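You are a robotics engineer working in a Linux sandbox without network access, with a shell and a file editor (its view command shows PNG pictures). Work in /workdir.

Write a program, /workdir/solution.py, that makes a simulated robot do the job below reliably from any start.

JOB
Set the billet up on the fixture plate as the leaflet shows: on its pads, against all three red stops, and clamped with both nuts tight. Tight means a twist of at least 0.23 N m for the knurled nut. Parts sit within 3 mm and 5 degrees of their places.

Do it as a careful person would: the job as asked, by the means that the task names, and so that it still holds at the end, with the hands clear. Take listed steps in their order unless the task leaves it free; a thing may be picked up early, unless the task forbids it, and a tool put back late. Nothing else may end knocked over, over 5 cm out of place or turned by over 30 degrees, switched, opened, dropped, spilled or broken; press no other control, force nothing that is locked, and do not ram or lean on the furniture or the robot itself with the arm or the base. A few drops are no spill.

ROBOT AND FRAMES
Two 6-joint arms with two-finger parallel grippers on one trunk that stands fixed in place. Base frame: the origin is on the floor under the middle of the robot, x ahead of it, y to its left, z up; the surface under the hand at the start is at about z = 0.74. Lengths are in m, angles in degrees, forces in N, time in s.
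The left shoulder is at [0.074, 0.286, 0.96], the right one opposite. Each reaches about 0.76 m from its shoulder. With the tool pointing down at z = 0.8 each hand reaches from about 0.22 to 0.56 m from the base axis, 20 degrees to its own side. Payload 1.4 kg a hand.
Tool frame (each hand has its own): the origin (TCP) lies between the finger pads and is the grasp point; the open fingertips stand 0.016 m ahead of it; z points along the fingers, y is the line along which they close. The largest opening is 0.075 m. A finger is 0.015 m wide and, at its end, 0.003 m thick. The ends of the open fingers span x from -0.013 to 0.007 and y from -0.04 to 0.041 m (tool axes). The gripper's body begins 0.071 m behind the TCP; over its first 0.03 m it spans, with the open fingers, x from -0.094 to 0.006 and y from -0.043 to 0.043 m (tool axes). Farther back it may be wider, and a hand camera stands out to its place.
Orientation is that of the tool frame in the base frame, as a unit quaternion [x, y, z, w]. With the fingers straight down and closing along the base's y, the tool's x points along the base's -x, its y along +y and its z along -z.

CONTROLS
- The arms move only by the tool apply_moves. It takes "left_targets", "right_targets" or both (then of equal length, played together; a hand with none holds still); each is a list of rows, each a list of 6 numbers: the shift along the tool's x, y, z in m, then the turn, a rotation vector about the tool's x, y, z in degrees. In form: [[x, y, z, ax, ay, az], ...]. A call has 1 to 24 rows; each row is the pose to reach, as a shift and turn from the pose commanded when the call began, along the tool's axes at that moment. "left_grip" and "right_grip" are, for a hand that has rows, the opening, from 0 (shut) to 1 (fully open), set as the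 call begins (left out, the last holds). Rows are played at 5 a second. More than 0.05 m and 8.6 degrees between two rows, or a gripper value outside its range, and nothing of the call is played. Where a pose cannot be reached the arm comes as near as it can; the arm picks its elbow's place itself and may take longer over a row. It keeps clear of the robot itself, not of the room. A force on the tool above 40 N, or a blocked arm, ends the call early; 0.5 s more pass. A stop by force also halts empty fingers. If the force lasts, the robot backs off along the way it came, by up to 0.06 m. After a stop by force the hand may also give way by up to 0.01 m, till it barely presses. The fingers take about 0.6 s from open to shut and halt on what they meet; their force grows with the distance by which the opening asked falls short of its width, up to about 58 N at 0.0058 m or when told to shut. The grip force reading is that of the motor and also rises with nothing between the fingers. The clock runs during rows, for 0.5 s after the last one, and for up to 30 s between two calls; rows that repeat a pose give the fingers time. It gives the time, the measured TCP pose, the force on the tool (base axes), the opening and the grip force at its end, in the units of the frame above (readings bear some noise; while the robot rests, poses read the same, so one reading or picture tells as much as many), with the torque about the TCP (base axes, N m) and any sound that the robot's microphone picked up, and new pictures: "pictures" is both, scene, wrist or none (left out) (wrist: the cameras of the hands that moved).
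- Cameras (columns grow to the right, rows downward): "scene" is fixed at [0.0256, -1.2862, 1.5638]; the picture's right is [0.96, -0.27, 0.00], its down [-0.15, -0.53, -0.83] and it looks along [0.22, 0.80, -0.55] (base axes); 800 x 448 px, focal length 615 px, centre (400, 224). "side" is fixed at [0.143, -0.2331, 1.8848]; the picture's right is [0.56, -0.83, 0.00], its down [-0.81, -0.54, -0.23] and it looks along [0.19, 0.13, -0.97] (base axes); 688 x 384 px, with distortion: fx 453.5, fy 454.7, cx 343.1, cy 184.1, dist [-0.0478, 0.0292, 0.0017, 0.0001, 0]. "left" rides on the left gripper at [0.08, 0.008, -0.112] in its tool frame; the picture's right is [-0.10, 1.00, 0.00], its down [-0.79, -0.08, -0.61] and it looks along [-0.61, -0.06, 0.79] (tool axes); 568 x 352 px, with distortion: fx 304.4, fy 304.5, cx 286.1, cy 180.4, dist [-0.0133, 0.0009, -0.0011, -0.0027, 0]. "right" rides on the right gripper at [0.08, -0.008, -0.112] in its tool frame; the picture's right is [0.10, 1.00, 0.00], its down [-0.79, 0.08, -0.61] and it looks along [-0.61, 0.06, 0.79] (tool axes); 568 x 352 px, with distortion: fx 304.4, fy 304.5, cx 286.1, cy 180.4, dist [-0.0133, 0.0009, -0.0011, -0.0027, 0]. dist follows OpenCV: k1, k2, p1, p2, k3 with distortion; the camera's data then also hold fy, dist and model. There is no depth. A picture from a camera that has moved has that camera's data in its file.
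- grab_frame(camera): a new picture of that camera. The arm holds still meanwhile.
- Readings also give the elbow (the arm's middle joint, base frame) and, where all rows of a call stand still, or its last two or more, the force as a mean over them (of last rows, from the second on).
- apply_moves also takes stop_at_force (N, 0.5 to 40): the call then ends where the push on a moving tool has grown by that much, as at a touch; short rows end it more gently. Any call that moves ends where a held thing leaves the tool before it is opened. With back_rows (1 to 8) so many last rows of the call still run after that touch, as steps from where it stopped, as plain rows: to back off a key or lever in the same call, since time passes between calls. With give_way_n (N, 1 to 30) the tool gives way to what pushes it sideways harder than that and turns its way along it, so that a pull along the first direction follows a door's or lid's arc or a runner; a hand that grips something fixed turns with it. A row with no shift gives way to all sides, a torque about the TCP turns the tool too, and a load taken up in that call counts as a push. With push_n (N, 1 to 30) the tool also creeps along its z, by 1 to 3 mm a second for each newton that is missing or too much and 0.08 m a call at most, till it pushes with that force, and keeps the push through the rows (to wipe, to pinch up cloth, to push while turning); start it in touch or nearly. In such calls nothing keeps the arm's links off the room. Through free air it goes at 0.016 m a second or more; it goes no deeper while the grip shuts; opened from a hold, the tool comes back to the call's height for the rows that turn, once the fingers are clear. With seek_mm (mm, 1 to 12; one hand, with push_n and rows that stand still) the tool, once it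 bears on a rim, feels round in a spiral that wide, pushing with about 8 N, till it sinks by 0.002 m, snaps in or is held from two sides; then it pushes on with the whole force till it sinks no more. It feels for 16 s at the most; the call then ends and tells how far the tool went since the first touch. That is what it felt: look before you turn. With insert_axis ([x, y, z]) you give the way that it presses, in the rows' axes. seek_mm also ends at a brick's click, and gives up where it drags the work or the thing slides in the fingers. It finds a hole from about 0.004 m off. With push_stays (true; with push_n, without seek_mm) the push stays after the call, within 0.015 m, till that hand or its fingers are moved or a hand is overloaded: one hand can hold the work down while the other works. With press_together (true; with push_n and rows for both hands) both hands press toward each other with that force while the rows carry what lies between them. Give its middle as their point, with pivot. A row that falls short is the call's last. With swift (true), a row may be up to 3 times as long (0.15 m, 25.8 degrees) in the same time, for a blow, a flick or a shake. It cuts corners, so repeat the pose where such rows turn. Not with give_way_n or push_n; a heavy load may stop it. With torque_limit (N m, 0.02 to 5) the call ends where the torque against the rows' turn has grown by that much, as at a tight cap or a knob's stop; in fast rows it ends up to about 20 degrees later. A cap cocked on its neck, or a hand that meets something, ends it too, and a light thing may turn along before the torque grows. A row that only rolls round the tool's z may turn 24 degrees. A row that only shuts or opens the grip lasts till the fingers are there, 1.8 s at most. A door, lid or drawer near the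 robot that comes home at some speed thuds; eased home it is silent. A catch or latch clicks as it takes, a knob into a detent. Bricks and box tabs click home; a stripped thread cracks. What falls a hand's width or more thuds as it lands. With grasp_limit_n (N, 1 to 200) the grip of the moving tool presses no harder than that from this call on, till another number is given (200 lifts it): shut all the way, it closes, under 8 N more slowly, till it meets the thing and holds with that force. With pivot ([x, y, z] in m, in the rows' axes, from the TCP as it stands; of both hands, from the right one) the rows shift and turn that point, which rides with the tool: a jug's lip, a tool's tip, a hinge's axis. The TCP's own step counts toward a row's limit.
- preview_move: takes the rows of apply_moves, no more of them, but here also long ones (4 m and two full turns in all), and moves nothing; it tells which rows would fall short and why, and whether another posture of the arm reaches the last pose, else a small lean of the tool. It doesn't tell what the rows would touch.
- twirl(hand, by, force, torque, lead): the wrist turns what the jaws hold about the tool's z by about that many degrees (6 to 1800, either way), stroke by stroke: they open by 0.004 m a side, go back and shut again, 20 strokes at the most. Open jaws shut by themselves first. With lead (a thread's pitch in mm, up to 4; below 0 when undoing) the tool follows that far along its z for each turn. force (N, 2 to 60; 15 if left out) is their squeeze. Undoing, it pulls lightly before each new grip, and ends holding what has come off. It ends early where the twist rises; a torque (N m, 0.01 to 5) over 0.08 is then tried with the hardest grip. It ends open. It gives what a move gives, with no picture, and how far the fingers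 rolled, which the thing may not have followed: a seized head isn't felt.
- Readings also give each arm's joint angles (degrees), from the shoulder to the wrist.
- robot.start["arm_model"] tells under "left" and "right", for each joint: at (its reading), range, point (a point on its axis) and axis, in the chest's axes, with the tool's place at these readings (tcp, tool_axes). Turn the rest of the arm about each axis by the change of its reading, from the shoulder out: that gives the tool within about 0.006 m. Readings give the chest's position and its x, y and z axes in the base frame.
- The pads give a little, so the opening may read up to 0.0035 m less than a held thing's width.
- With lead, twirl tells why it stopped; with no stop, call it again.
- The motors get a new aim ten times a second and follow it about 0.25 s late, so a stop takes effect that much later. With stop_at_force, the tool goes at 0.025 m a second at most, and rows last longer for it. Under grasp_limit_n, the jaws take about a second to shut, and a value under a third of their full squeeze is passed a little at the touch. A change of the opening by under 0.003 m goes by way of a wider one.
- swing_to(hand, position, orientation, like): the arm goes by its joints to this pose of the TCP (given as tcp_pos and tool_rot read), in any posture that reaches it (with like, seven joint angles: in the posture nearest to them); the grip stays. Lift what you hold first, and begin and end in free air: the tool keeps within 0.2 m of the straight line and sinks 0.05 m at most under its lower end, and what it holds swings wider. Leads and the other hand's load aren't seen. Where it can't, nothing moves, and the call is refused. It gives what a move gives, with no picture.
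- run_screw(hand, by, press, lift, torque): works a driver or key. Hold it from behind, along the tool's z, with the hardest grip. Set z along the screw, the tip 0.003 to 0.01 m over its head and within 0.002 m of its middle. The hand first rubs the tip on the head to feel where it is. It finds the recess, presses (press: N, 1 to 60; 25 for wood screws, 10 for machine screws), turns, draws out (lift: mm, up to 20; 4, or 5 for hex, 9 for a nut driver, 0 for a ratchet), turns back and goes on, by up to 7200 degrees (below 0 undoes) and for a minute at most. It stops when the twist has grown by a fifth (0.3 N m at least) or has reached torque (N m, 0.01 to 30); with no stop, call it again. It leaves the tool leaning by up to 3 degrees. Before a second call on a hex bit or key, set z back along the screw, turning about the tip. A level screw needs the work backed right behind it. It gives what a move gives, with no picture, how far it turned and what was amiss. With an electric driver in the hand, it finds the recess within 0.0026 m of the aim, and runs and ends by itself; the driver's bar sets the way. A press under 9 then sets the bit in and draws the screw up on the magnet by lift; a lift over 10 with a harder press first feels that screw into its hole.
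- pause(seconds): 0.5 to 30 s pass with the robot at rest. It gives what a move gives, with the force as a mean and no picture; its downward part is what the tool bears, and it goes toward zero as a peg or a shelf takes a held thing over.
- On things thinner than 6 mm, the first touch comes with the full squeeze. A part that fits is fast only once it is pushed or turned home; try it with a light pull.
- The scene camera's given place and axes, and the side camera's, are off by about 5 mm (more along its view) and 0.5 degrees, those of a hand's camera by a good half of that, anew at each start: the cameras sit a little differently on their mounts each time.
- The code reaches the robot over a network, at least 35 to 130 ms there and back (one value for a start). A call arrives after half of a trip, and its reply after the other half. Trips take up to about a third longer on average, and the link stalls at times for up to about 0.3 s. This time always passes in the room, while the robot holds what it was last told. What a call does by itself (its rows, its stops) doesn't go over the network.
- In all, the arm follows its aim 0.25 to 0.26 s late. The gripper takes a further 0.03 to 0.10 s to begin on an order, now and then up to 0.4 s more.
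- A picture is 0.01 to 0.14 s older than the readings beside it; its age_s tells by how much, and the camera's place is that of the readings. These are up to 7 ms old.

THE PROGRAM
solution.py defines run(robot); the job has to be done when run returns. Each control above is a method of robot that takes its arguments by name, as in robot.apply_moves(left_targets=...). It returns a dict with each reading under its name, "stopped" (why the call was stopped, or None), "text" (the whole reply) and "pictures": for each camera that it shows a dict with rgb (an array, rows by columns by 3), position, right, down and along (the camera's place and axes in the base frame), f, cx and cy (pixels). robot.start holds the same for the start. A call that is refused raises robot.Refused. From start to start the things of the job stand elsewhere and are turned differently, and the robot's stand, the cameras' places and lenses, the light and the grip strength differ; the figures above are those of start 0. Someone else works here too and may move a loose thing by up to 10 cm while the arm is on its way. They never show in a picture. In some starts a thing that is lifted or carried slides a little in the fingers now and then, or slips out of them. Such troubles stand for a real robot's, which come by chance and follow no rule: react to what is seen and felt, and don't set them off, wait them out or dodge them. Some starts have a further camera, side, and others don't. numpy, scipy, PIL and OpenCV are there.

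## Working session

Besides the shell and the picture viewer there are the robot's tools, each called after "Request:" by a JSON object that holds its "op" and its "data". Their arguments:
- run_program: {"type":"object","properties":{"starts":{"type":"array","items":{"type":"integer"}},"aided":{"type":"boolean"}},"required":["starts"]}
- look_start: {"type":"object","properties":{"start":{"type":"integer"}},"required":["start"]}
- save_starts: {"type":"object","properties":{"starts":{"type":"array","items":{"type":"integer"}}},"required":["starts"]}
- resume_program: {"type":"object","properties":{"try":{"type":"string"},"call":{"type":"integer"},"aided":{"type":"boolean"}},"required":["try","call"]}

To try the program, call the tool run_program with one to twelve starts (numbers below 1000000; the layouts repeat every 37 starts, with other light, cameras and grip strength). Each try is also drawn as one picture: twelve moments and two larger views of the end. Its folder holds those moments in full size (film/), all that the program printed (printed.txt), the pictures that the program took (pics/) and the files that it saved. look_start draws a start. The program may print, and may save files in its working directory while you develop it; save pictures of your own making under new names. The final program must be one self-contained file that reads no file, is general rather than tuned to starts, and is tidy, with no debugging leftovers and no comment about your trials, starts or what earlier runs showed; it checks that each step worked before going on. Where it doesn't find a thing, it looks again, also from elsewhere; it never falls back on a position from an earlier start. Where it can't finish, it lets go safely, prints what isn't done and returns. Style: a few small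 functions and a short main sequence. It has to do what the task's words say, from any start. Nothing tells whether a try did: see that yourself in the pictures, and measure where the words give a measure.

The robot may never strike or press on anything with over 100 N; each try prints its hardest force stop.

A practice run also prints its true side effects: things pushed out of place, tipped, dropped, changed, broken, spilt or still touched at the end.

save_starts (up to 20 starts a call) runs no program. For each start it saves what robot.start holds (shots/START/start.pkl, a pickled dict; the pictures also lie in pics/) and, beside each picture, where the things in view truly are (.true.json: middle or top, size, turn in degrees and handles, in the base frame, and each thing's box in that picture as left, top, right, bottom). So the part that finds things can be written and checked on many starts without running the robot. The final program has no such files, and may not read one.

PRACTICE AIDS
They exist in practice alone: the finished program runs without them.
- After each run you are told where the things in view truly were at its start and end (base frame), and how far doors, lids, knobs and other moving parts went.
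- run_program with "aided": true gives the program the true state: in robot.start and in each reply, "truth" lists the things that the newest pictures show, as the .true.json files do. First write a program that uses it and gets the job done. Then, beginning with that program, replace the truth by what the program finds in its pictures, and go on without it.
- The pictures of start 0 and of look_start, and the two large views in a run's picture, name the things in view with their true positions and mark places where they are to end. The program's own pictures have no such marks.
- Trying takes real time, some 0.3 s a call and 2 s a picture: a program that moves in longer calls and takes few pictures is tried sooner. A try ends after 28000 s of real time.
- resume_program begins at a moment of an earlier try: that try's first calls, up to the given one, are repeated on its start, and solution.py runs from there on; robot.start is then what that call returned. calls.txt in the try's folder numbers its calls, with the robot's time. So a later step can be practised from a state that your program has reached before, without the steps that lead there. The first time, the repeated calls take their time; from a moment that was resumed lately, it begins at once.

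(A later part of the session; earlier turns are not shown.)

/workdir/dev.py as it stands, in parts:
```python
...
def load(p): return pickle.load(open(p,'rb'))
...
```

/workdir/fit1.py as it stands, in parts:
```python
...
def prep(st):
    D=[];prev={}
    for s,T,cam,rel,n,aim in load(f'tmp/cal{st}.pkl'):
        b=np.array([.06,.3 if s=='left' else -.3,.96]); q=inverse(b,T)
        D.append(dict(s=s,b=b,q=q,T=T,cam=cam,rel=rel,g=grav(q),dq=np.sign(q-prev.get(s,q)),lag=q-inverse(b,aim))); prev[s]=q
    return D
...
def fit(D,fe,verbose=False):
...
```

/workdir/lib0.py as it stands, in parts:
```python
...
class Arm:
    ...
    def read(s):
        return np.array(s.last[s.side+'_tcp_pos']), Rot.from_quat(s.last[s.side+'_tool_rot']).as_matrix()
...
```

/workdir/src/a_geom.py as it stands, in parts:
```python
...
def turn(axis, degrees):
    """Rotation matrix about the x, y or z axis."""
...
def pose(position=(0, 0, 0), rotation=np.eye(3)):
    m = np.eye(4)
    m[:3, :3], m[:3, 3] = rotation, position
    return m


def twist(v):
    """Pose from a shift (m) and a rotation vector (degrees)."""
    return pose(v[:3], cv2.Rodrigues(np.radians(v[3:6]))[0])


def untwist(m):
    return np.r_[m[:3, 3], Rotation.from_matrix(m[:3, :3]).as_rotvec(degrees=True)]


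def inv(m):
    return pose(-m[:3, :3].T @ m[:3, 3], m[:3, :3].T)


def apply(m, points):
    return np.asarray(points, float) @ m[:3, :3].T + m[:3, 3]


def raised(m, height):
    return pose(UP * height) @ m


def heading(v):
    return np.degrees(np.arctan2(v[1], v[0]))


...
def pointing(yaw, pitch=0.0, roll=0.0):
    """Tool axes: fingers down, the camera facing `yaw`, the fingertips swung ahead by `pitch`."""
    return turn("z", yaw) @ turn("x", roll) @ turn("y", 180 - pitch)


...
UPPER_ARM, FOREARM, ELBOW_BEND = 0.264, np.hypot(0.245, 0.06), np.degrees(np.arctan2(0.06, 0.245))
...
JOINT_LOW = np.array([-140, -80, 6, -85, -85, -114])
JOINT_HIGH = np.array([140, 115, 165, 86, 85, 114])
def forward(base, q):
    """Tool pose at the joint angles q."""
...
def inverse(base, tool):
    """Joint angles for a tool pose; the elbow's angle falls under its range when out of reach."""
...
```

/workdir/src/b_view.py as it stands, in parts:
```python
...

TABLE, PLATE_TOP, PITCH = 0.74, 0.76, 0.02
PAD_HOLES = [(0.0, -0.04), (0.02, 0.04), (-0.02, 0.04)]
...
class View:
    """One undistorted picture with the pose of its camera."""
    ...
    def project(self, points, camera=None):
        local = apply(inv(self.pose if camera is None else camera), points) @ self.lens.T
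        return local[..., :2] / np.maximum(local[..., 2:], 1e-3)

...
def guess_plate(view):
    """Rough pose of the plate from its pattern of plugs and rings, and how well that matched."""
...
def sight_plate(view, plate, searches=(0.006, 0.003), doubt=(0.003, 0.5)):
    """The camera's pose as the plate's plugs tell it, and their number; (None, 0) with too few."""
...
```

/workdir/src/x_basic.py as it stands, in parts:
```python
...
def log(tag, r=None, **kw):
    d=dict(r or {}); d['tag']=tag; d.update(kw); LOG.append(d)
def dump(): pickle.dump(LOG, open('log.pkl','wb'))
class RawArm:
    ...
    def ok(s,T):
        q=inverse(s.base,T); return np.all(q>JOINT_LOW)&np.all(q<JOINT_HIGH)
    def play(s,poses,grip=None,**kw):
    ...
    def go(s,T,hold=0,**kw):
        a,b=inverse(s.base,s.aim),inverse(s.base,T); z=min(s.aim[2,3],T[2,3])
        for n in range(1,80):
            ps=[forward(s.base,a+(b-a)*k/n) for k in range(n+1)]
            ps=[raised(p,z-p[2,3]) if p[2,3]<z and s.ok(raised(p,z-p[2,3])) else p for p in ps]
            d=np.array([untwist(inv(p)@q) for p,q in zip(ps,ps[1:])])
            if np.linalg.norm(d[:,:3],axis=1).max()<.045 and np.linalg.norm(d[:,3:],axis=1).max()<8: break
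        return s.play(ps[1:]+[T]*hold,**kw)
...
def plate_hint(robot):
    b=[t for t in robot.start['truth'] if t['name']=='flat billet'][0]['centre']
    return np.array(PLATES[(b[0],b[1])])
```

View /workdir/tmp/a.png

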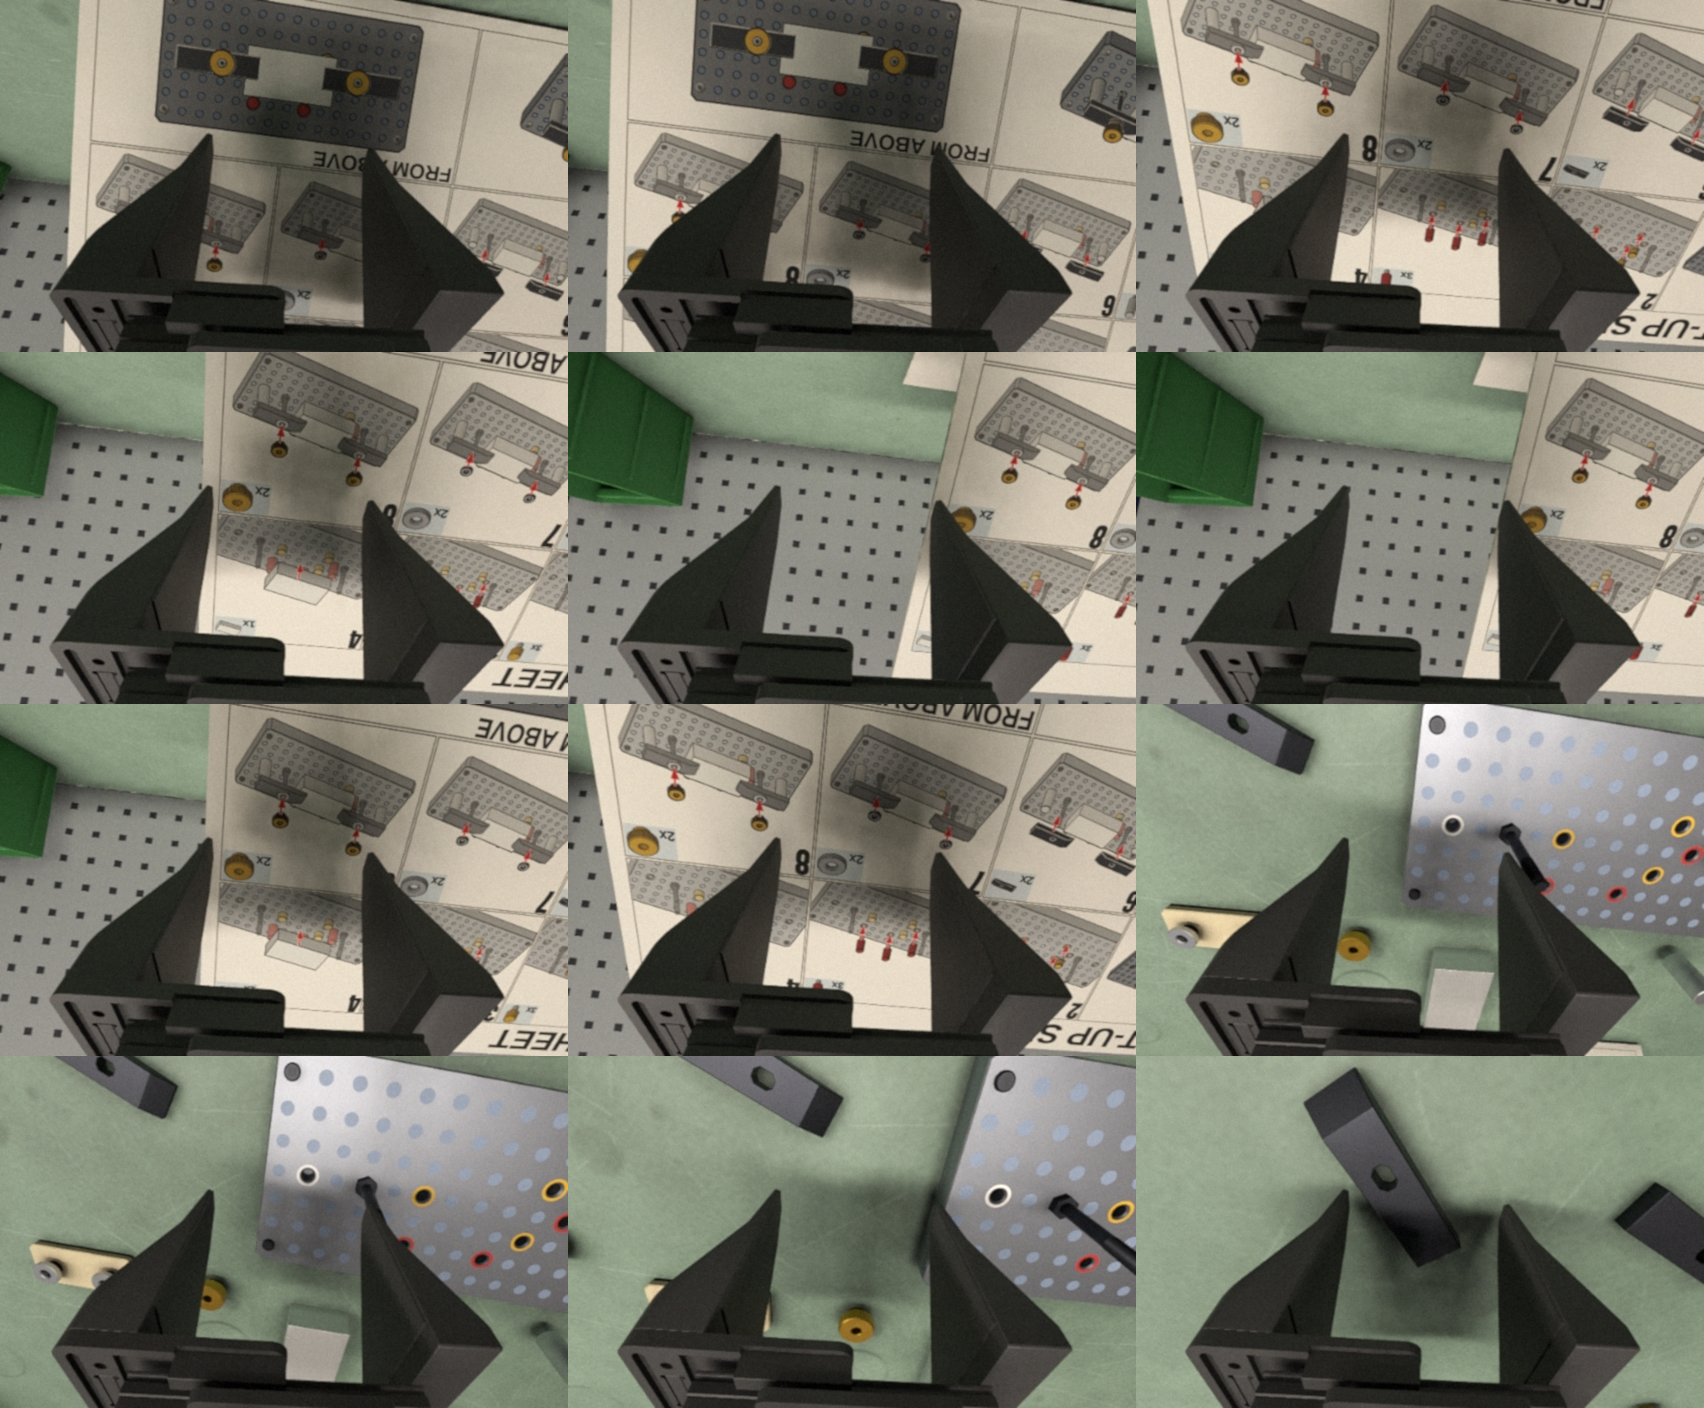

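View /workdir/tmp/b.png

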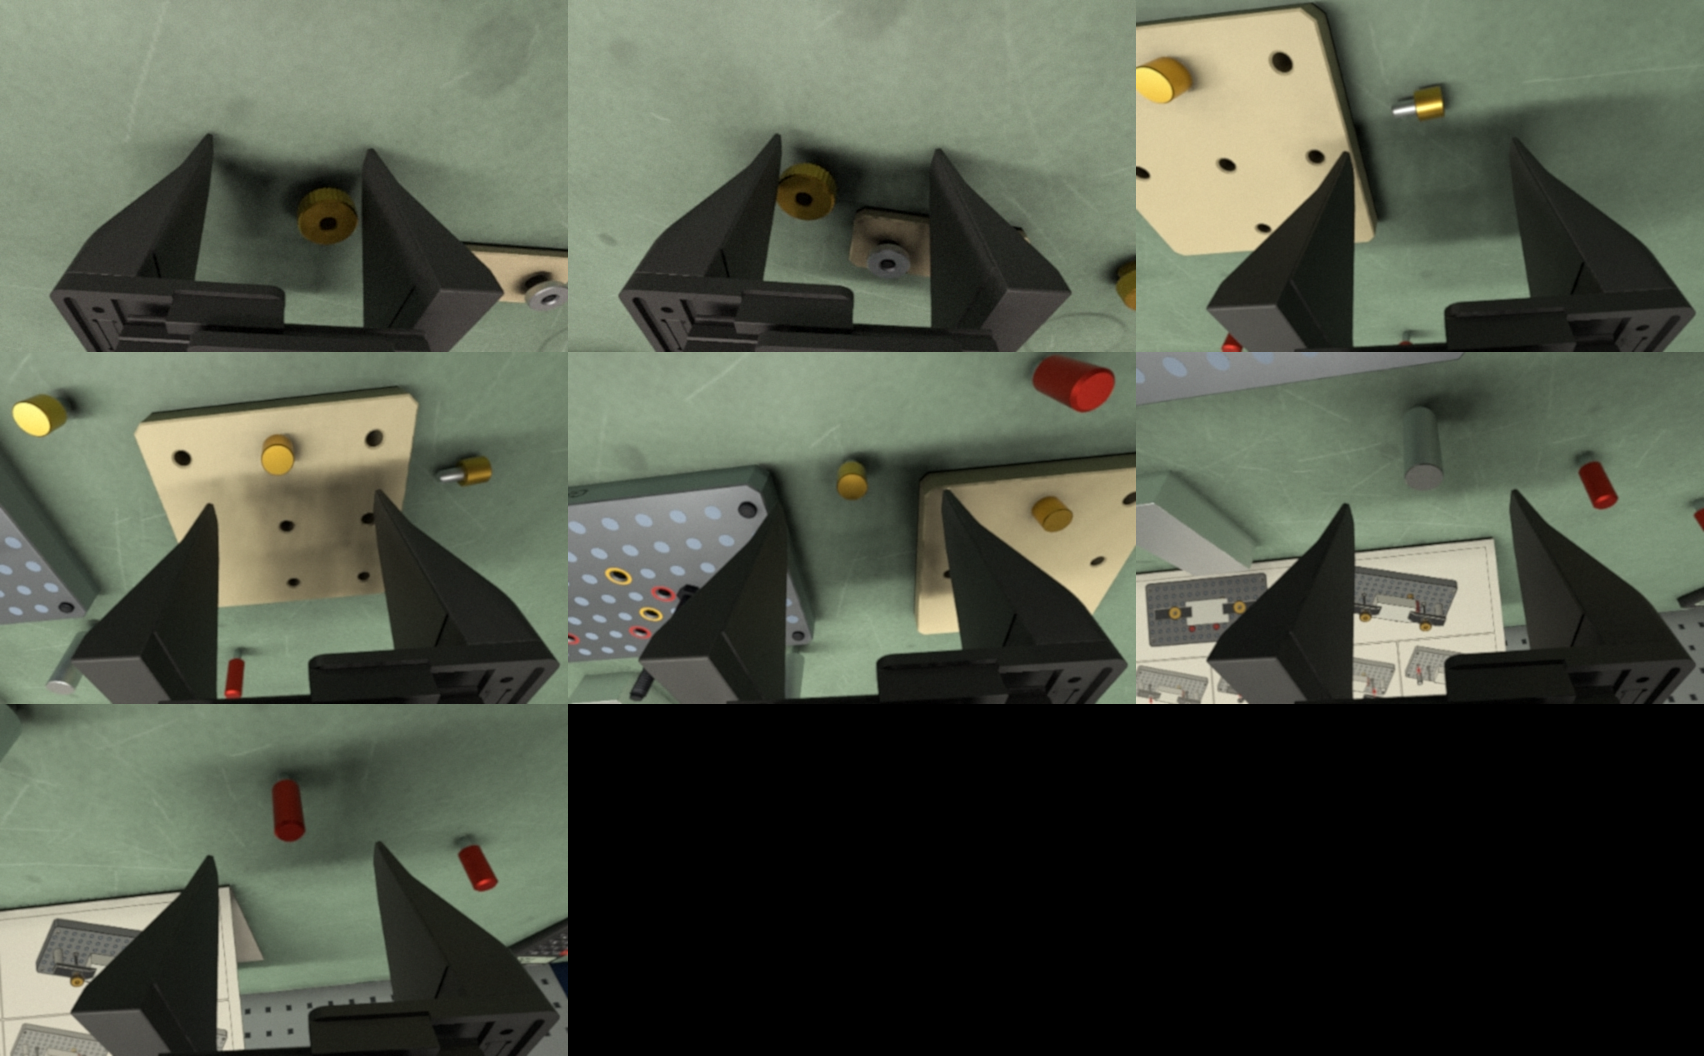

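```bash
cd /workdir && cat kin0.py | head -40; python - <<'E'
from fit1 import *
for st in (2,7,23,13):
    D=prep(st); print(st)
    fit(D,['off','g','dq'],True)
print(np.array([d['g'] for d in D]).mean(0),np.array([d['g'] for d in D]).std(0))
E
```

```text
from dev import *
from scipy.optimize import least_squares
def Rx(a): c,s=np.cos(a),np.sin(a); return np.array([[1,0,0],[0,c,-s],[0,s,c]])
def Ry(a): c,s=np.cos(a),np.sin(a); return np.array([[c,0,s],[0,1,0],[-s,0,c]])
def Rz(a): c,s=np.cos(a),np.sin(a); return np.array([[c,-s,0],[s,c,0],[0,0,1]])
G0=np.array([.06,.3,.96,.02,.264,.245,.06,.0736,0,.1665,.044])
def chain(q,sg,G=G0):
    # sg=+1 left, -1 right
    q=np.radians(q)
    R=Rz(-sg*q[0]); p=np.array([G[0],sg*G[1],G[2]]); J=[(p,R[:,2]*-sg)]
    p=p+R@[G[3],0,0]; J.append((p,R[:,1])); R=R@Ry(q[1])
    p=p+R@[0,0,G[4]]; J.append((p,R[:,1])); R=R@Ry(q[2])
    p=p+R@[-G[6],0,G[5]]; J.append((p,R[:,1])); R=R@Ry(q[3])
    p=p+R@[G[8],0,G[7]]; J.append((p,R[:,0]*-sg)); R=R@Rx(-sg*(q[4]-np.pi/2))
    J.append((p,R[:,2]*-sg)); R=R@Rz(-sg*q[5])
    return p+R@[G[10],0,G[9]],R,J
def six(j): return np.delete(np.array(j,float),2)
if __name__=='__main__':
    D=[]
    for st in (0,37,74):
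        for r in load(f'runs/006_start{st}/log.pkl'):
            for s,sg in (('left',1),('right',-1)):
                if r['tag'] in (s,'start'): D.append((sg,six(r[s+'_joint angles']),np.array(r[s+'_tcp_pos']),Rot.from_quat(r[s+'_tool_rot']).as_matrix()))
    def f(G): return np.array([np.r_[chain(q,sg,G)[0]-p,Rot.from_matrix(chain(q,sg,G)[1]@R.T).as_rotvec()*.1] for sg,q,p,R in D])
    s=least_squares(lambda G:f(G).ravel(),G0); print(s.x,f(s.x).std(0)*1000,np.abs(f(s.x)).max(0)*1000)
    L=load('runs/006_start0/log.pkl')
    for r in L[1:3]+L[-2:]:
        s=r['tag']; p,R=campose(r['pictures'][s]); T=Rot.from_quat(r[s+'_tool_rot']).as_matrix()
        print(T.T@(p-r[s+'_tcp_pos']),(T.T@R).T.ravel())
2
   ['off', 'g', 'dq'] out 0 rms [0.52 0.5  0.84 0.11 0.09 0.1 ] plate [465.47 -53.43  -0.74   6.98]
      mount [ 1.45 -2.42 -4.74 -0.44  0.15  0.19] 
         off [-1.32 -0.73  2.57  1.76 -0.93  2.8 ] 
         g [-0.    0.07 -0.41  0.7  -0.2  -0.  ] 
         dq [-0.09 -0.04  0.01 -0.03 -0.03 -0.07]
      mount [ 3.52 -2.59 -4.54 -0.03  0.03  0.08] 
         off [-1.22 -0.22 -0.62  0.78 -2.86 -3.73] 
         g [ 0.    0.05  0.05  0.1  -0.42 -0.  ] 
         dq [-0.13 -0.02  0.01 -0.01 -0.06 -0.06]
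7
   ['off', 'g', 'dq'] out 0 rms [0.76 0.72 1.21 0.19 0.12 0.17] plate [ 313.08 -159.78   -2.14    4.62]
      mount [-1.86  1.11  2.14 -0.23  0.03 -0.02] 
         off [-2.24 -0.48  1.17  2.38 -0.05 -0.6 ] 
         g [-0.    0.07 -0.11  0.74 -0.29 -0.  ] 
         dq [-0.14 -0.02  0.05 -0.01 -0.05 -0.05]
      mount [ 3.78  0.37 -7.76 -0.34 -0.03 -0.09] 
         off [-1.96  0.43 -4.39 -0.9  -1.48  0.59] 
         g [ 0.    0.07  0.68 -0.39 -0.45 -0.  ] 
         dq [-0.2   0.02  0.05 -0.05 -0.05  0.  ]
23
   ['off', 'g', 'dq'] out 0 rms [0.54 0.6  0.75 0.12 0.09 0.1 ] plate [ 518.59 -105.48   -0.68    4.12]
      mount [-4.58  1.39  0.25 -0.26  0.27  0.2 ] 
         off [-0.15 -0.42  0.06  0.51  1.68  1.02] 
         g [-0.    0.04  0.06  0.36 -0.2  -0.  ] 
         dq [-0.13 -0.05 -0.04 -0.02 -0.08 -0.07]
      mount [ 3.64 -2.52 -2.55  0.03  0.09  0.14] 
         off [-0.65 -0.34 -1.97 -0.21 -0.42 -0.14] 
         g [ 0.    0.04  0.34  0.12 -0.09  0.  ] 
         dq [-0.1  -0.03 -0.01 -0.   -0.07 -0.11]
13
   ['off', 'g', 'dq'] out 0 rms [0.6  0.49 0.87 0.15 0.11 0.12] plate [368.14  -5.41  -0.24   5.02]
      mount [ 4.98  0.46  1.16 -0.26 -0.03 -0.09] 
         off [ 0.13 -0.13 -0.05  0.89  1.75 -4.26] 
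         g [-0.    0.03  0.05  0.51 -0.32  0.  ] 
         dq [-0.13 -0.   -0.02 -0.04 -0.06 -0.06]
      mount [-0.56 -2.26 -0.7  -0.26  0.12  0.13] 
         off [ 0.8  -0.34 -1.09  0.38  2.61 -1.93] 
         g [-0.    0.07  0.22  0.2   0.19 -0.  ] 
         dq [-0.14 -0.04  0.01 -0.04 -0.06 -0.08]
[ 0.    8.51  5.25  0.19 -0.   -0.  ] [0.   1.81 0.25 0.26 0.14 0.  ]
```

```bash
cd /workdir && cat > tmp/e1.py <<'E'
def run(robot):
    rng=np.random.default_rng(1)
    out=[]
    for side in ('right','left'):
        A=RawArm(robot,side)
        for k in range(10):
            while True:
                r=rng.uniform(.25,.6); az=rng.uniform(-40,40); pit=rng.choice([0,0,10,25,40])
                T=pose(A.base*[1,1,0]+turn('z',az)@[r,0,.92],pointing(az+(rng.uniform(-90,90) if pit==0 else 0),pit))
                if A.ok(raised(T,.03)) and A.ok(raised(T,-.03)) and T[0,3]<.58 and T[0,3]>.27 and abs(T[1,3])>.1: break
            A.go(T,hold=1); qt=inverse(A.base,T)
            for mode in ('back','backslow','dither','plain'):
                A.go(raised(T,.03),hold=1); A.go(T,hold=1)
                bias=qt-A.q if mode!='plain' else np.zeros(6); E=[]
                if mode=='plain': bias=qt-A.q
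                b=np.array([1,-1.3,-1.3,1,1,1.])
                for it in range(4):
                    prof={'back':[1,1,.5,0,0],'backslow':[1,1,.7,.4,.15,0,0],'dither':[1,1,-.8,-.8,.6,.6,-.4,-.4,.2,.2,0,0],'plain':[0,0]}[mode]
                    A.play([forward(A.base,qt+bias+b*p) for p in prof])
                    e=qt-A.q; E.append(np.r_[(A.read[:3,3]-T[:3,3])*1000,e]); 
                    if it<3: bias=bias+e
                D=raised(T,-.025)
                A.play([forward(A.base,inverse(A.base,raised(T,-.005*i))+bias) for i in (1,2,3,4,5,5)])
                E.append(np.r_[(A.read[:3,3]-D[:3,3])*1000,inverse(A.base,D)-A.q])
                out.append((mode,qt,bias,np.array(E)))
        A.go(pose([.25,A.base[1]*1.4,1.0],pointing(0,10)))
    pickle.dump(out,open('log.pkl','wb'))
E
cat src/a_geom.py src/b_view.py src/x_basic.py tmp/e1.py > solution.py
```

```text
(no output)
```

Request:
{"op": "run_program", "data": {"starts": [1,3], "aided": true}}

```text
start 1: the program ran to its end; ended at 956 s after 582 calls; force stops 0; side effects: none; picture: runs/009_start1/film.png
truly, at the start (base frame, m): rest pad middle [0.29, 0.199, 0.753], turned -173.0 degrees; rest pad middle [0.331, 0.218, 0.76], turned -176.0 degrees; rest pad middle [0.237, 0.117, 0.753], turned 134.0 degrees; stop pin middle [0.422, 0.283, 0.762], turned 109.0 degrees; stop pin middle [0.357, 0.037, 0.762], turned -147.0 degrees; stop pin middle [0.538, 0.121, 0.762], turned 111.0 degrees; heel pillar middle [0.255, 0.033, 0.769], turned 174.0 degrees; heel pillar middle [0.232, -0.036, 0.769], turned -138.0 degrees; flat billet middle [0.539, -0.073, 0.755], turned 116.0 degrees; strap clamp middle [0.237, -0.286, 0.746], turned 94.0 degrees; clamp washer middle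 [0.546, -0.355, 0.76], turned -70.0 degrees; strap clamp middle [0.361, -0.408, 0.746], turned -148.0 degrees; clamp washer middle [0.565, -0.408, 0.76], turned -70.0 degrees; knurled nut middle [0.587, -0.284, 0.75], turned 120.0 degrees; knurled nut middle [0.484, -0.329, 0.75], turned -176.0 degrees; locator rack middle [0.407, 0.157, 0.75], turned -80.0 degrees
truly, at the end (base frame, m): rest pad middle [0.29, 0.199, 0.753], turned -173.0 degrees; rest pad middle [0.331, 0.218, 0.76], turned -176.0 degrees; rest pad middle [0.237, 0.117, 0.753], turned 134.0 degrees; stop pin middle [0.422, 0.283, 0.762], turned 109.0 degrees; stop pin middle [0.357, 0.037, 0.762], turned -147.0 degrees; stop pin middle [0.538, 0.121, 0.762], turned 111.0 degrees; heel pillar middle [0.255, 0.033, 0.769], turned 174.0 degrees; heel pillar middle [0.232, -0.036, 0.769], turned -138.0 degrees; flat billet middle [0.539, -0.073, 0.755], turned 116.0 degrees; strap clamp middle [0.237, -0.286, 0.746], turned 94.0 degrees; clamp washer middle [0.546, -0.355, 0.76], turned -70.0 degrees; strap clamp middle [0.361, -0.408, 0.746], turned -148.0 degrees; clamp washer middle [0.565, -0.408, 0.76], turned -70.0 degrees; knurled nut middle [0.587, -0.284, 0.75], turned 120.0 degrees; knurled nut middle [0.484, -0.329, 0.75], turned -176.0 degrees; locator rack middle [0.407, 0.157, 0.75], turned -80.0 degrees

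start 3: the program ran to its end; ended at 987 s after 582 calls; force stops 0; side effects: none; picture: runs/009_start3/film.png
truly, at the start (base frame, m): rest pad middle [0.232, 0.146, 0.753], turned 179.0 degrees; rest pad middle [0.254, 0.092, 0.753], turned -94.0 degrees; rest pad middle [0.353, 0.077, 0.753], turned -145.0 degrees; stop pin middle [0.376, 0.334, 0.762], turned -64.0 degrees; stop pin middle [0.242, -0.014, 0.762], turned 85.0 degrees; stop pin middle [0.259, -0.129, 0.762], turned 24.0 degrees; heel pillar middle [0.237, 0.233, 0.769], turned -144.0 degrees; heel pillar middle [0.562, -0.026, 0.769], turned -41.0 degrees; flat billet middle [0.553, -0.13, 0.755], turned 72.0 degrees; strap clamp middle [0.256, -0.433, 0.746], turned -98.0 degrees; clamp washer middle [0.52, -0.363, 0.76], turned -63.0 degrees; strap clamp middle [0.333, -0.367, 0.746], turned 111.0 degrees; clamp washer middle [0.546, -0.413, 0.76], turned -63.0 degrees; knurled nut middle [0.292, -0.281, 0.75], turned -113.0 degrees; knurled nut middle [0.455, -0.363, 0.75], turned -98.0 degrees; locator rack middle [0.39, 0.19, 0.75], turned -90.0 degrees
truly, at the end (base frame, m): rest pad middle [0.232, 0.146, 0.753], turned 179.0 degrees; rest pad middle [0.254, 0.092, 0.753], turned -94.0 degrees; rest pad middle [0.353, 0.077, 0.753], turned -145.0 degrees; stop pin middle [0.376, 0.334, 0.762], turned -64.0 degrees; stop pin middle [0.242, -0.014, 0.762], turned 85.0 degrees; stop pin middle [0.259, -0.129, 0.762], turned 24.0 degrees; heel pillar middle [0.237, 0.233, 0.769], turned -144.0 degrees; heel pillar middle [0.562, -0.026, 0.769], turned -41.0 degrees; flat billet middle [0.553, -0.13, 0.755], turned 72.0 degrees; strap clamp middle [0.256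, -0.433, 0.746], turned -98.0 degrees; clamp washer middle [0.52, -0.363, 0.76], turned -63.0 degrees; strap clamp middle [0.333, -0.367, 0.746], turned 111.0 degrees; clamp washer middle [0.546, -0.413, 0.76], turned -63.0 degrees; knurled nut middle [0.292, -0.281, 0.75], turned -113.0 degrees; knurled nut middle [0.455, -0.363, 0.75], turned -98.0 degrees; locator rack middle [0.39, 0.19, 0.75], turned -90.0 degrees
```

```bash
cd /workdir && cat > tmp/an7.py <<'E'
import sys
from dev import *
np.set_printoptions(precision=2,suppress=True,linewidth=220)
D=sum([load(f) for f in glob.glob(f'runs/{sys.argv[1]}_*/log.pkl')],[])
for m in dict.fromkeys(d[0] for d in D):
    E=np.array([d[3] for d in D if d[0]==m])
    print(m); print(np.c_[np.sqrt((E**2).mean(0)),np.median(np.linalg.norm(E[:,:,:2],axis=2),0),np.linalg.norm(E[:,:,:2],axis=2).max(0)])
    B=np.array([d[2] for d in D if d[0]==m]); print(' bias',B.mean(0),B.std(0),'last mean',E[:,-1].mean(0))
E
python tmp/an7.py 009
```

```text
back
[[0.87 1.32 2.19 0.26 0.4  0.48 0.41 0.27 0.3  1.35 3.82]
 [0.75 0.67 1.15 0.15 0.24 0.35 0.29 0.18 0.24 0.85 2.14]
 [0.72 0.6  0.9  0.14 0.21 0.29 0.3  0.2  0.17 0.84 1.88]
 [0.75 0.76 1.   0.16 0.23 0.31 0.23 0.2  0.19 0.9  2.17]
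 [0.97 0.89 1.09 0.18 0.26 0.35 0.35 0.23 0.22 1.24 2.22]]
 bias [-0.23  0.37  0.1   0.05 -0.2  -0.2 ] [0.11 0.2  0.29 0.22 0.14 0.15] last mean [-0.48 -0.68 -0.22  0.12 -0.04  0.07 -0.21  0.05  0.09]
backslow
[[0.96 1.04 2.56 0.28 0.41 0.41 0.42 0.33 0.33 1.16 3.07]
 [0.6  0.61 1.23 0.16 0.23 0.21 0.19 0.22 0.21 0.71 1.8 ]
 [0.64 0.59 1.2  0.13 0.2  0.23 0.22 0.18 0.19 0.77 1.52]
 [0.75 0.68 1.02 0.17 0.14 0.26 0.21 0.23 0.24 0.77 1.95]
 [0.94 0.78 1.31 0.15 0.23 0.38 0.34 0.21 0.24 1.11 2.09]]
 bias [-0.21  0.34 -0.03  0.11 -0.23 -0.21] [0.11 0.19 0.27 0.21 0.18 0.14] last mean [ 0.16 -0.34  0.48  0.06 -0.05  0.21 -0.22  0.    0.05]
dither
[[1.24 1.08 3.65 0.24 0.33 0.55 0.49 0.3  0.26 1.26 3.77]
 [0.9  0.8  1.2  0.16 0.21 0.26 0.24 0.2  0.19 0.9  2.08]
 [0.98 0.78 1.34 0.13 0.23 0.28 0.21 0.19 0.22 1.04 3.34]
 [0.97 0.69 1.25 0.14 0.23 0.32 0.22 0.18 0.18 0.93 2.74]
 [1.19 0.78 3.12 0.15 0.33 0.43 0.37 0.18 0.18 1.27 2.29]]
 bias [-0.07 -0.01 -0.09  0.11 -0.04 -0.04] [0.1  0.19 0.29 0.2  0.12 0.16] last mean [ 0.87  0.03  2.68  0.01  0.24  0.31 -0.25  0.02  0.04]
plain
[[0.62 0.47 1.72 0.09 0.22 0.27 0.24 0.11 0.11 0.63 1.47]
 [0.63 0.5  1.84 0.1  0.22 0.26 0.21 0.12 0.11 0.53 1.82]
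 [0.62 0.46 1.09 0.06 0.19 0.22 0.2  0.11 0.09 0.58 1.76]
 [0.73 0.4  0.87 0.09 0.19 0.25 0.21 0.15 0.12 0.61 1.68]
 [1.46 0.72 3.78 0.13 0.45 0.54 0.5  0.15 0.17 1.34 3.61]]
 bias [-0.01 -0.07 -0.1   0.12  0.03  0.02] [0.16 0.36 0.4  0.32 0.19 0.18] last mean [ 0.99  0.06  3.31 -0.02  0.31  0.38 -0.33 -0.02 -0.01]
```

```bash
cd /workdir
python - <<'E'
from dev import *
exec(open('src/a_geom.py').read())
C=[];E=[]
for i in range(37):
    r=load(f'shots/{i}/start.pkl'); C.append(np.r_[r['chest position'],np.array(r['chest axes'])[0]])
    for s,y in (('left',.3),('right',-.3)):
        T=pose(r[s+'_tcp_pos'],Rotation.from_quat(r[s+'_tool_rot']).as_matrix()); q=inverse(np.array([.06,y,.96]),T)
        E.append(np.abs(q[1:4]-np.array(r[s+'_joint angles'])[[1,3,4]]).max())
print(np.min(C,0),np.max(C,0),np.max(E))
print(r['arm_model']['left'])
print([k for k in r])
# vertical reach table
b=np.array([.06,-.3,.96])
for z in (.75,.78,.82,.85,.87,.9):
    row=[]
    for pit,yaw in ((0,0),(0,60),(0,90),(0,110),(5,0),(10,0),(15,0),(20,0),(25,0),(30,0),(45,0)):
        ok=[d for d in np.arange(.1,.8,.002) if np.all((q:=inverse(b,pose([.06+d,-.3,z],pointing(yaw,pit))))>JOINT_LOW) and np.all(q<JOINT_HIGH)]
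        row.append(f'{min(ok):.2f}-{max(ok):.3f}')
    print(z,*row)
E
```

```text
[-0.0002 -0.0002  0.9599  1.     -0.0002  0.    ] [0.0003 0.0002 0.9603 1.     0.     0.    ] 0.19385797837186658
{'at': [-20.08, 6.05, 0.0, 94.71, 79.13, 90.57, -20.0], 'range': [[-148.0, 173.0], [-88.0, 118.0], [0.0, 0.0], [2.0, 175.0], [-88.0, 88.0], [2.0, 178.0], [-118.0, 118.0]], 'point': [[0.06, 0.3, -0.0409], [0.0788, 0.3068, 0.0], [0.0788, 0.3068, 0.0], [0.1049, 0.3164, 0.2625], [0.3415, 0.4029, 0.2757], [0.3787, 0.4165, 0.2018], [0.3416, 0.4033, 0.1664]], 'axis': [[0.0, 0.0, -1.0], [-0.3434, 0.9392, 0.0], [0.0, 0.0, 0.0], [-0.3434, 0.9392, 0.0], [-0.3434, 0.9392, 0.0], [0.9392, 0.3434, 0.0019], [0.0017, -0.01, 0.9999]], 'slides': [False, False, False, False, False, False, False], 'tcp': [0.2974, 0.4046, 0.0355], 'tool_axes': [[-1.0, -0.0015, 0.0016], [-0.0015, 1.0, 0.01], [-0.0017, 0.01, -0.9999]]}
['stopped', 'text', 't', 'left_tcp_pos', 'left_tool_rot', 'left_contact_force', 'left_ft_torque', 'left_opening', 'left_grip_force', 'left_joint angles', 'left_elbow', 'right_tcp_pos', 'right_tool_rot', 'right_contact_force', 'right_ft_torque', 'right_opening', 'right_grip_force', 'right_joint angles', 'right_elbow', 'chest position', 'chest axes', 'pictures', 'arm_model']
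0.75 0.10-0.492 0.12-0.512 0.14-0.534 0.16-0.548 0.12-0.512 0.14-0.534 0.16-0.554 0.19-0.576 0.21-0.598 0.23-0.618 0.29-0.674
0.78 0.10-0.488 0.11-0.508 0.13-0.530 0.14-0.546 0.11-0.510 0.13-0.530 0.15-0.552 0.18-0.574 0.20-0.594 0.22-0.616 0.29-0.674
0.82 0.10-0.482 0.10-0.502 0.10-0.524 0.11-0.538 0.10-0.502 0.10-0.524 0.12-0.546 0.14-0.568 0.17-0.588 0.20-0.610 0.27-0.672
0.85 0.10-0.472 0.10-0.494 0.10-0.514 0.10-0.530 0.10-0.494 0.10-0.516 0.10-0.538 0.10-0.560 0.11-0.582 0.15-0.604 0.25-0.666
0.87 0.10-0.464 0.10-0.486 0.10-0.506 0.10-0.522 0.10-0.488 0.10-0.510 0.10-0.532 0.10-0.554 0.10-0.576 0.10-0.598 0.23-0.662
0.9 0.10-0.450 0.10-0.470 0.10-0.492 0.10-0.506 0.10-0.476 0.10-0.500 0.10-0.522 0.10-0.544 0.10-0.566 0.10-0.590 0.13-0.656
```

```bash
cd /workdir && sed -i 's/TABLE, PLATE_TOP, PITCH = 0.74, 0.76, 0.02/TABLE, PLATE_TOP, PITCH = 0.74, 0.765, 0.02/' src/b_view.py && cat > src/c_arm.py <<'E'


# ---------------------------------------------------------------- one arm

FULL_OPENING = 0.075
BACKLASH = np.array([0.13, 0.02, 0.01, 0.02, 0.06, 0.07])
MODEL_GUESS = np.r_[np.zeros(6), 0.45, 0.3, 0.7, -0.2, np.zeros(6)]
MODEL_DOUBT = np.r_[[3.0] * 6, [0.25] * 4, [0.004] * 3, [0.4] * 3]
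FINGERTIPS = np.array([[0.0057, -0.0387, 0.0153], [0.0057, 0.0387, 0.0153]])


class Trouble(Exception):
    """A step did not work."""


def joint_errors(q, model):
    """How far the joints truly stand from their readings: fixed offsets, and sag under the arm's weight."""
    loads = np.sin(np.radians([q[1], q[1] + q[2] - ELBOW_BEND, q[1] + q[2] + q[3], q[4]]))
    return model[:6] + np.r_[0, model[6:10] * loads, 0]


class Arm:
    """An arm with its hand and camera. Poses are true ones: `model` leads from the readings to them."""

    def __init__(self, robot, side):
        self.robot, self.side = robot, side
        self.base = np.array([0.06, 0.3 if side == "left" else -0.3, 0.96])
        self.model, self.sightings, self.tips = MODEL_GUESS, [], None
        self.q, self.lag, self.bias = np.zeros(6), np.zeros(6), np.zeros(6)
        self.note(robot.start)
        self.aim = self.read
        self.mount = inv(self.read) @ View(robot.start["pictures"][side]).pose

    def note(self, reply):
        self.reply = reply
        self.read = pose(self.reading("tcp_pos"), Rotation.from_quat(self.reading("tool_rot")).as_matrix())
        q = inverse(self.base, self.read)
        self.q, self.lag = q, np.clip(self.lag + q - self.q, -BACKLASH, BACKLASH)
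        return reply

    def reading(self, name):
        return self.reply[f"{self.side}_{name}"]

    def tool_at(self, q, model):
        return forward(self.base, q + joint_errors(q, model))

    def mount_of(self, model):
        return pose(model[10:13]) @ self.mount @ twist(np.r_[0, 0, 0, model[13:]])

    @property
    def tool(self):
        return self.tool_at(self.q - self.lag, self.model)

    def joints(self, tool):
        """The readings at which the tool is at this pose."""
        q = inverse(self.base, tool)
        return q - joint_errors(q - self.model[:6], self.model)

    def room(self, tool):
        """Degrees by which the tightest joint is within its range at this pose."""
        q = self.joints(tool)
        return min(np.min(q - JOINT_LOW), np.min(JOINT_HIGH - q))

    def play(self, path, opening=None, **options):
        """Runs through these joint angles in one call; tells whether it got to the end."""
        aims = [forward(self.base, q + self.bias) for q in path]
        options[f"{self.side}_targets"] = [untwist(inv(self.aim) @ aim).tolist() for aim in aims]
        if opening is not None:
            options[f"{self.side}_grip"] = min(opening / FULL_OPENING, 1.0)
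        reply = self.note(self.robot.apply_moves(**options))
        arrived = not reply["stopped"] and "out of reach" not in reply["text"]
        self.aim = aims[-1] if arrived else self.read
        return arrived

    def follow(self, path, **options):
        """Runs through any number of joint angles, in as many calls as that takes."""
        return all(self.play(path[i:i + 24], **options) for i in range(0, len(path), 24))

    @property
    def goal(self):
        """The joint angles that were last asked for."""
        return inverse(self.base, self.aim) - self.bias

    def line(self, tool, step=0.01, **options):
        """Moves the tool straight to a pose."""
        start = self.tool_at(self.goal, self.model)
        way = untwist(inv(start) @ tool)
        n = int(max(np.linalg.norm(way[:3]) / step, np.linalg.norm(way[3:]) / 5)) + 1
        return self.follow([self.joints(start @ twist(way * (k + 1) / n)) for k in range(n)], **options)

    def settle(self, tool, tolerance=0.0008, tries=5):
        """Corrects the aim until the soft joints have come to this pose; gives the distance left."""
        goal = self.joints(tool)
        for attempt in range(tries + 1):
            miss = np.linalg.norm(self.tool[:3, 3] - tool[:3, 3])
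            if miss < tolerance or attempt == tries:
                return miss
            self.bias = np.clip(self.goal + self.bias - (self.q - self.lag), -2.5, 2.5)
            self.play([goal, goal])

    def grip(self, opening, **options):
        self.play([self.goal] * 3, opening, **options)
        return self.reading("opening")

    def look(self):
        self.play([self.goal], pictures="wrist")
        view = View(self.reply["pictures"][self.side])
        view.q, view.pose = self.q - self.lag, self.tool @ self.mount_of(self.model)
        return view


# ---------------------------------------------------------------- calibration on the plate

def find_fingertips(views, mount):
    """Pixels of the two open fingertips: all else differs from view to view."""
    image = np.percentile([view.rgb.mean(axis=2) for view in views], 70, axis=0).astype(np.float32)
    tips = []
    for tip in FINGERTIPS:
        end, root = views[0].project([tip, tip + [0, 0.003 * np.sign(tip[1]), -0.036]], mount)
        corner = np.round(end).astype(int) - 24
        window = cv2.resize(image[corner[1]:corner[1] + 48, corner[0]:corner[0] + 48], None, fx=4, fy=4, interpolation=cv2.INTER_CUBIC)
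        dark = (np.argwhere(window < np.mean(np.percentile(window, [5, 70])))[:, ::-1] + 0.5) / 4 - 0.5 + corner
        reach = dark @ (end - root) / np.linalg.norm(end - root)
        tips.append(dark[reach > reach.max() - 2].mean(axis=0))
    return np.array(tips)


def calibrate(arms, plate):
    """Fits both arms' models and the plate's pose to the sightings; gives that pose."""
    pivot, noise = pose([0, 0, 0.14]), np.repeat([0.0008, 0.15], 3)
    plate_at = lambda x: pose([x[0], x[1], PLATE_TOP], turn("z", x[2]))

    def misfit(x):
        parts = []
        for arm, model in zip(arms, x[3:].reshape(2, -1)):
            mount = arm.mount_of(model)
            parts += [untwist(inv(plate_at(x) @ seen @ pivot) @ arm.tool_at(view.q, model) @ mount @ pivot) / noise
                      for view, seen in arm.sightings]
            parts += [(arm.sightings[0][0].project(FINGERTIPS, mount) - arm.tips).ravel() / 0.7, (model - MODEL_GUESS) / MODEL_DOUBT]
        return np.concatenate(parts)

    x = np.r_[plate[:2, 3], heading(plate[:, 0]), MODEL_GUESS, MODEL_GUESS]
    for scale in (20, 2):
        x = least_squares(misfit, x, x_scale=np.r_[0.01, 0.01, 2, MODEL_DOUBT, MODEL_DOUBT], loss="soft_l1", f_scale=scale, ftol=1e-3).x
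    for arm, model in zip(arms, x[3:].reshape(2, -1)):
        arm.model = model
    return plate_at(x)
E
cat > src/x_exp.py <<'E'

import time
def hop(A,T,**kw):
    a,b=A.goal,A.joints(T); z=min(A.tool[2,3],T[2,3])
    for n in range(1,80):
        ps=[A.tool_at(a+(b-a)*k/n,A.model) for k in range(n+1)]
        ps=[raised(p,z-p[2,3]) if p[2,3]<z and A.room(raised(p,z-p[2,3]))>0 else p for p in ps]
        d=np.array([untwist(inv(p)@q) for p,q in zip(ps,ps[1:])])
        if np.linalg.norm(d[:,:3],axis=1).max()<.045 and np.linalg.norm(d[:,3:],axis=1).max()<8: break
    return A.follow([A.joints(p) for p in ps[1:]],**kw)
def park(A): hop(A,pose([.25,A.base[1]*1.4,1.0],pointing(0,10)))
def resync(A):
    A.note(A.robot.swing_to(hand=A.side,position=A.read[:3,3].tolist(),orientation=Rotation.from_matrix(A.read[:3,:3]).as_quat().tolist(),like=A.reading('joint angles')) if 0 else (lambda T:(setattr(A,'aim',T),A.robot.swing_to(hand=A.side,position=T[:3,3].tolist(),orientation=Rotation.from_matrix(T[:3,:3]).as_quat().tolist(),like=list(A.reading('joint angles'))))[1])(A.read))
    A.bias=np.zeros(6)
def devcal(robot,arms,n=10):
    c=plate_hint(robot); rng=np.random.default_rng(2)
    for A in arms: park(A)
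    for A in arms:
        views=[]
        while len(A.sightings)<n:
            az=heading(np.r_[c,0]-A.base)
            R=pointing(az+rng.uniform(-100,100),rng.uniform(-35,45),rng.uniform(-15,15))
            cam=R@[-0.08,0,0.112]; look=R@[-0.35,0,0.93]
            camz=rng.uniform(.95,1.10)
            aim=np.r_[c+rng.uniform(-1,1,2)*[.02,.04],.76]
            p=aim-look*(camz-.76)/-look[2]+cam
            T=pose(p,R)
            if A.room(T)<3 or p[2]<.9 or p[0]<.24 or p[0]>c[0]+.17 or apply(T,[.08,0,-.112])[0]<.18 or look[2]>-.55 or apply(T,[-.094,0,-.071])[2]<.89 or apply(T,[-.094,0,-.071])[0]>c[0]+.25: continue
            hop(A,T); v=A.look(); views.append(v)
            s,P=guess_plate(v)
            cam,k=sight_plate(v,P,(.008,.006,.003),(.03,6))
            if s>25 and cam is not None: A.sightings.append((v,inv(P)@cam))
        A.tips=find_fingertips(views,A.mount)
        park(A)
    P=calibrate(arms,pose([*c,PLATE_TOP]))
    return P,c
def save_state(name,arms,**kw):
    pickle.dump(dict(arms=[{k:v for k,v in A.__dict__.items() if k not in('robot','sightings','reply')} for A in arms],**kw),open(name,'wb'))
E
cat > tmp/e2.py <<'E'
def run(robot):
    arms=[Arm(robot,s) for s in ('right','left')]
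    t=time.time(); P,c=devcal(robot,arms); print(P[:3,3],heading(P[:,0]),c,time.time()-t)
    for A in arms: print(A.model*np.r_[[1]*10,[1000]*3,[1]*3])
    save_state('state.pkl',arms,P=P,c=c,truth=robot.start['truth'])
    pickle.dump([(A.tips,[(v.q,s) for v,s in A.sightings]) for A in arms],open('cal.pkl','wb'))
    A=arms[1]
    for T in (pose([.2,.15,.77],pointing(-30,0)),pose([.2,.15,.77],pointing(-90,0)),pose([.18,.3,.77],pointing(0,0)),pose([.22,.3,.77],pointing(0,0)),pose([.24,.3,.77],pointing(0,0))):
        r=robot.preview_move(left_targets=[untwist(inv(A.aim)@raised(T,.15)).tolist(),untwist(inv(A.aim)@T).tolist()]); print(r['text'][:400])
    print([k for k in r])
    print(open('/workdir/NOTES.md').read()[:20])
E
cat src/a_geom.py src/b_view.py src/c_arm.py src/x_basic.py src/x_exp.py tmp/e2.py > solution.py
```

```text
(no output)
```

```bash
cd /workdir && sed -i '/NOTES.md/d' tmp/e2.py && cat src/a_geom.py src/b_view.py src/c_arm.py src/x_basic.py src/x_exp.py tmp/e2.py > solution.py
```

```text
(no output)
```

Request:
{"op": "run_program", "data": {"starts": [3], "aided": true}}

```text
start 3: the program ran to its end; ended at 89 s after 51 calls; force stops 0; side effects: none; picture: runs/010_start3/film.png
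truly, at the start (base frame, m): rest pad middle [0.232, 0.146, 0.753], turned 179.0 degrees; rest pad middle [0.254, 0.092, 0.753], turned -94.0 degrees; rest pad middle [0.353, 0.077, 0.753], turned -145.0 degrees; stop pin middle [0.376, 0.334, 0.762], turned -64.0 degrees; stop pin middle [0.242, -0.014, 0.762], turned 85.0 degrees; stop pin middle [0.259, -0.129, 0.762], turned 24.0 degrees; heel pillar middle [0.237, 0.233, 0.769], turned -144.0 degrees; heel pillar middle [0.562, -0.026, 0.769], turned -41.0 degrees; flat billet middle [0.553, -0.13, 0.755], turned 72.0 degrees; strap clamp middle [0.256, -0.433, 0.746], turned -98.0 degrees; clamp washer middle [0.52, -0.363, 0.76], turned -63.0 degrees; strap clamp middle [0.333, -0.367, 0.746], turned 111.0 degrees; clamp washer middle [0.546, -0.413, 0.76], turned -63.0 degrees; knurled nut middle [0.292, -0.281, 0.75], turned -113.0 degrees; knurled nut middle [0.455, -0.363, 0.75], turned -98.0 degrees; locator rack middle [0.39, 0.19, 0.75], turned -90.0 degrees
truly, at the end (base frame, m): rest pad middle [0.232, 0.146, 0.753], turned 179.0 degrees; rest pad middle [0.254, 0.092, 0.753], turned -94.0 degrees; rest pad middle [0.353, 0.077, 0.753], turned -145.0 degrees; stop pin middle [0.376, 0.334, 0.762], turned -64.0 degrees; stop pin middle [0.242, -0.014, 0.762], turned 85.0 degrees; stop pin middle [0.259, -0.129, 0.762], turned 24.0 degrees; heel pillar middle [0.237, 0.233, 0.769], turned -144.0 degrees; heel pillar middle [0.562, -0.026, 0.769], turned -41.0 degrees; flat billet middle [0.553, -0.13, 0.755], turned 72.0 degrees; strap clamp middle [0.256, -0.433, 0.746], turned -98.0 degrees; clamp washer middle [0.52, -0.363, 0.76], turned -63.0 degrees; strap clamp middle [0.333, -0.367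, 0.746], turned 111.0 degrees; clamp washer middle [0.546, -0.413, 0.76], turned -63.0 degrees; knurled nut middle [0.292, -0.281, 0.75], turned -113.0 degrees; knurled nut middle [0.455, -0.363, 0.75], turned -98.0 degrees; locator rack middle [0.39, 0.19, 0.75], turned -90.0 degrees
[ 0.3677 -0.1026  0.765 ] -0.7677774047375906 [ 0.368 -0.086] 56.02950119972229
[-0.968  -0.3596  0.033   0.9173 -0.2456  2.5829  0.3384  0.2723  0.9031 -0.1926  3.0939 -0.205  -4.3261  0.2542  0.2409  0.2396]
[-0.9477  0.1136 -0.477   0.0334 -2.2515 -2.7096  0.3631  0.268   0.8954 -0.1666  3.5996  4.4647 -0.3293  0.0514  0.0056 -0.1064]
left hand would fall short: row 2 (row 2: the arm would meet the robot's body; short by 0.036 m and 0.0 degrees; no clear posture reaches the last pose from here; it does with the tool turned by [-13.0, 8.0, 0.0] degrees about the base axes)
left hand would fall short: row 2 (row 2: the arm would meet the robot's body; short by 0.106 m and 0.0 degrees; no clear posture reaches the last pose from here; it does with the tool turned by [0.0, 30.0, 0.0] degrees about the base axes)
left hand would fall short: row 1, 2 (row 1: the arm would meet the robot's body; short by 0.016 m and 1.0 degrees; no clear posture reaches the last pose from here; it does with the tool turned by [-11.0, 11.0, 0.0] degrees about the base axes)
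left hand would fall short: row 2 (row 2: the arm would meet the robot's body; short by 0.115 m and 0.0 degrees; another posture of the arm reaches the last pose)
every row is in reach
['stopped', 'text', 'every row is in reach', 'truth', 'pictures']
```

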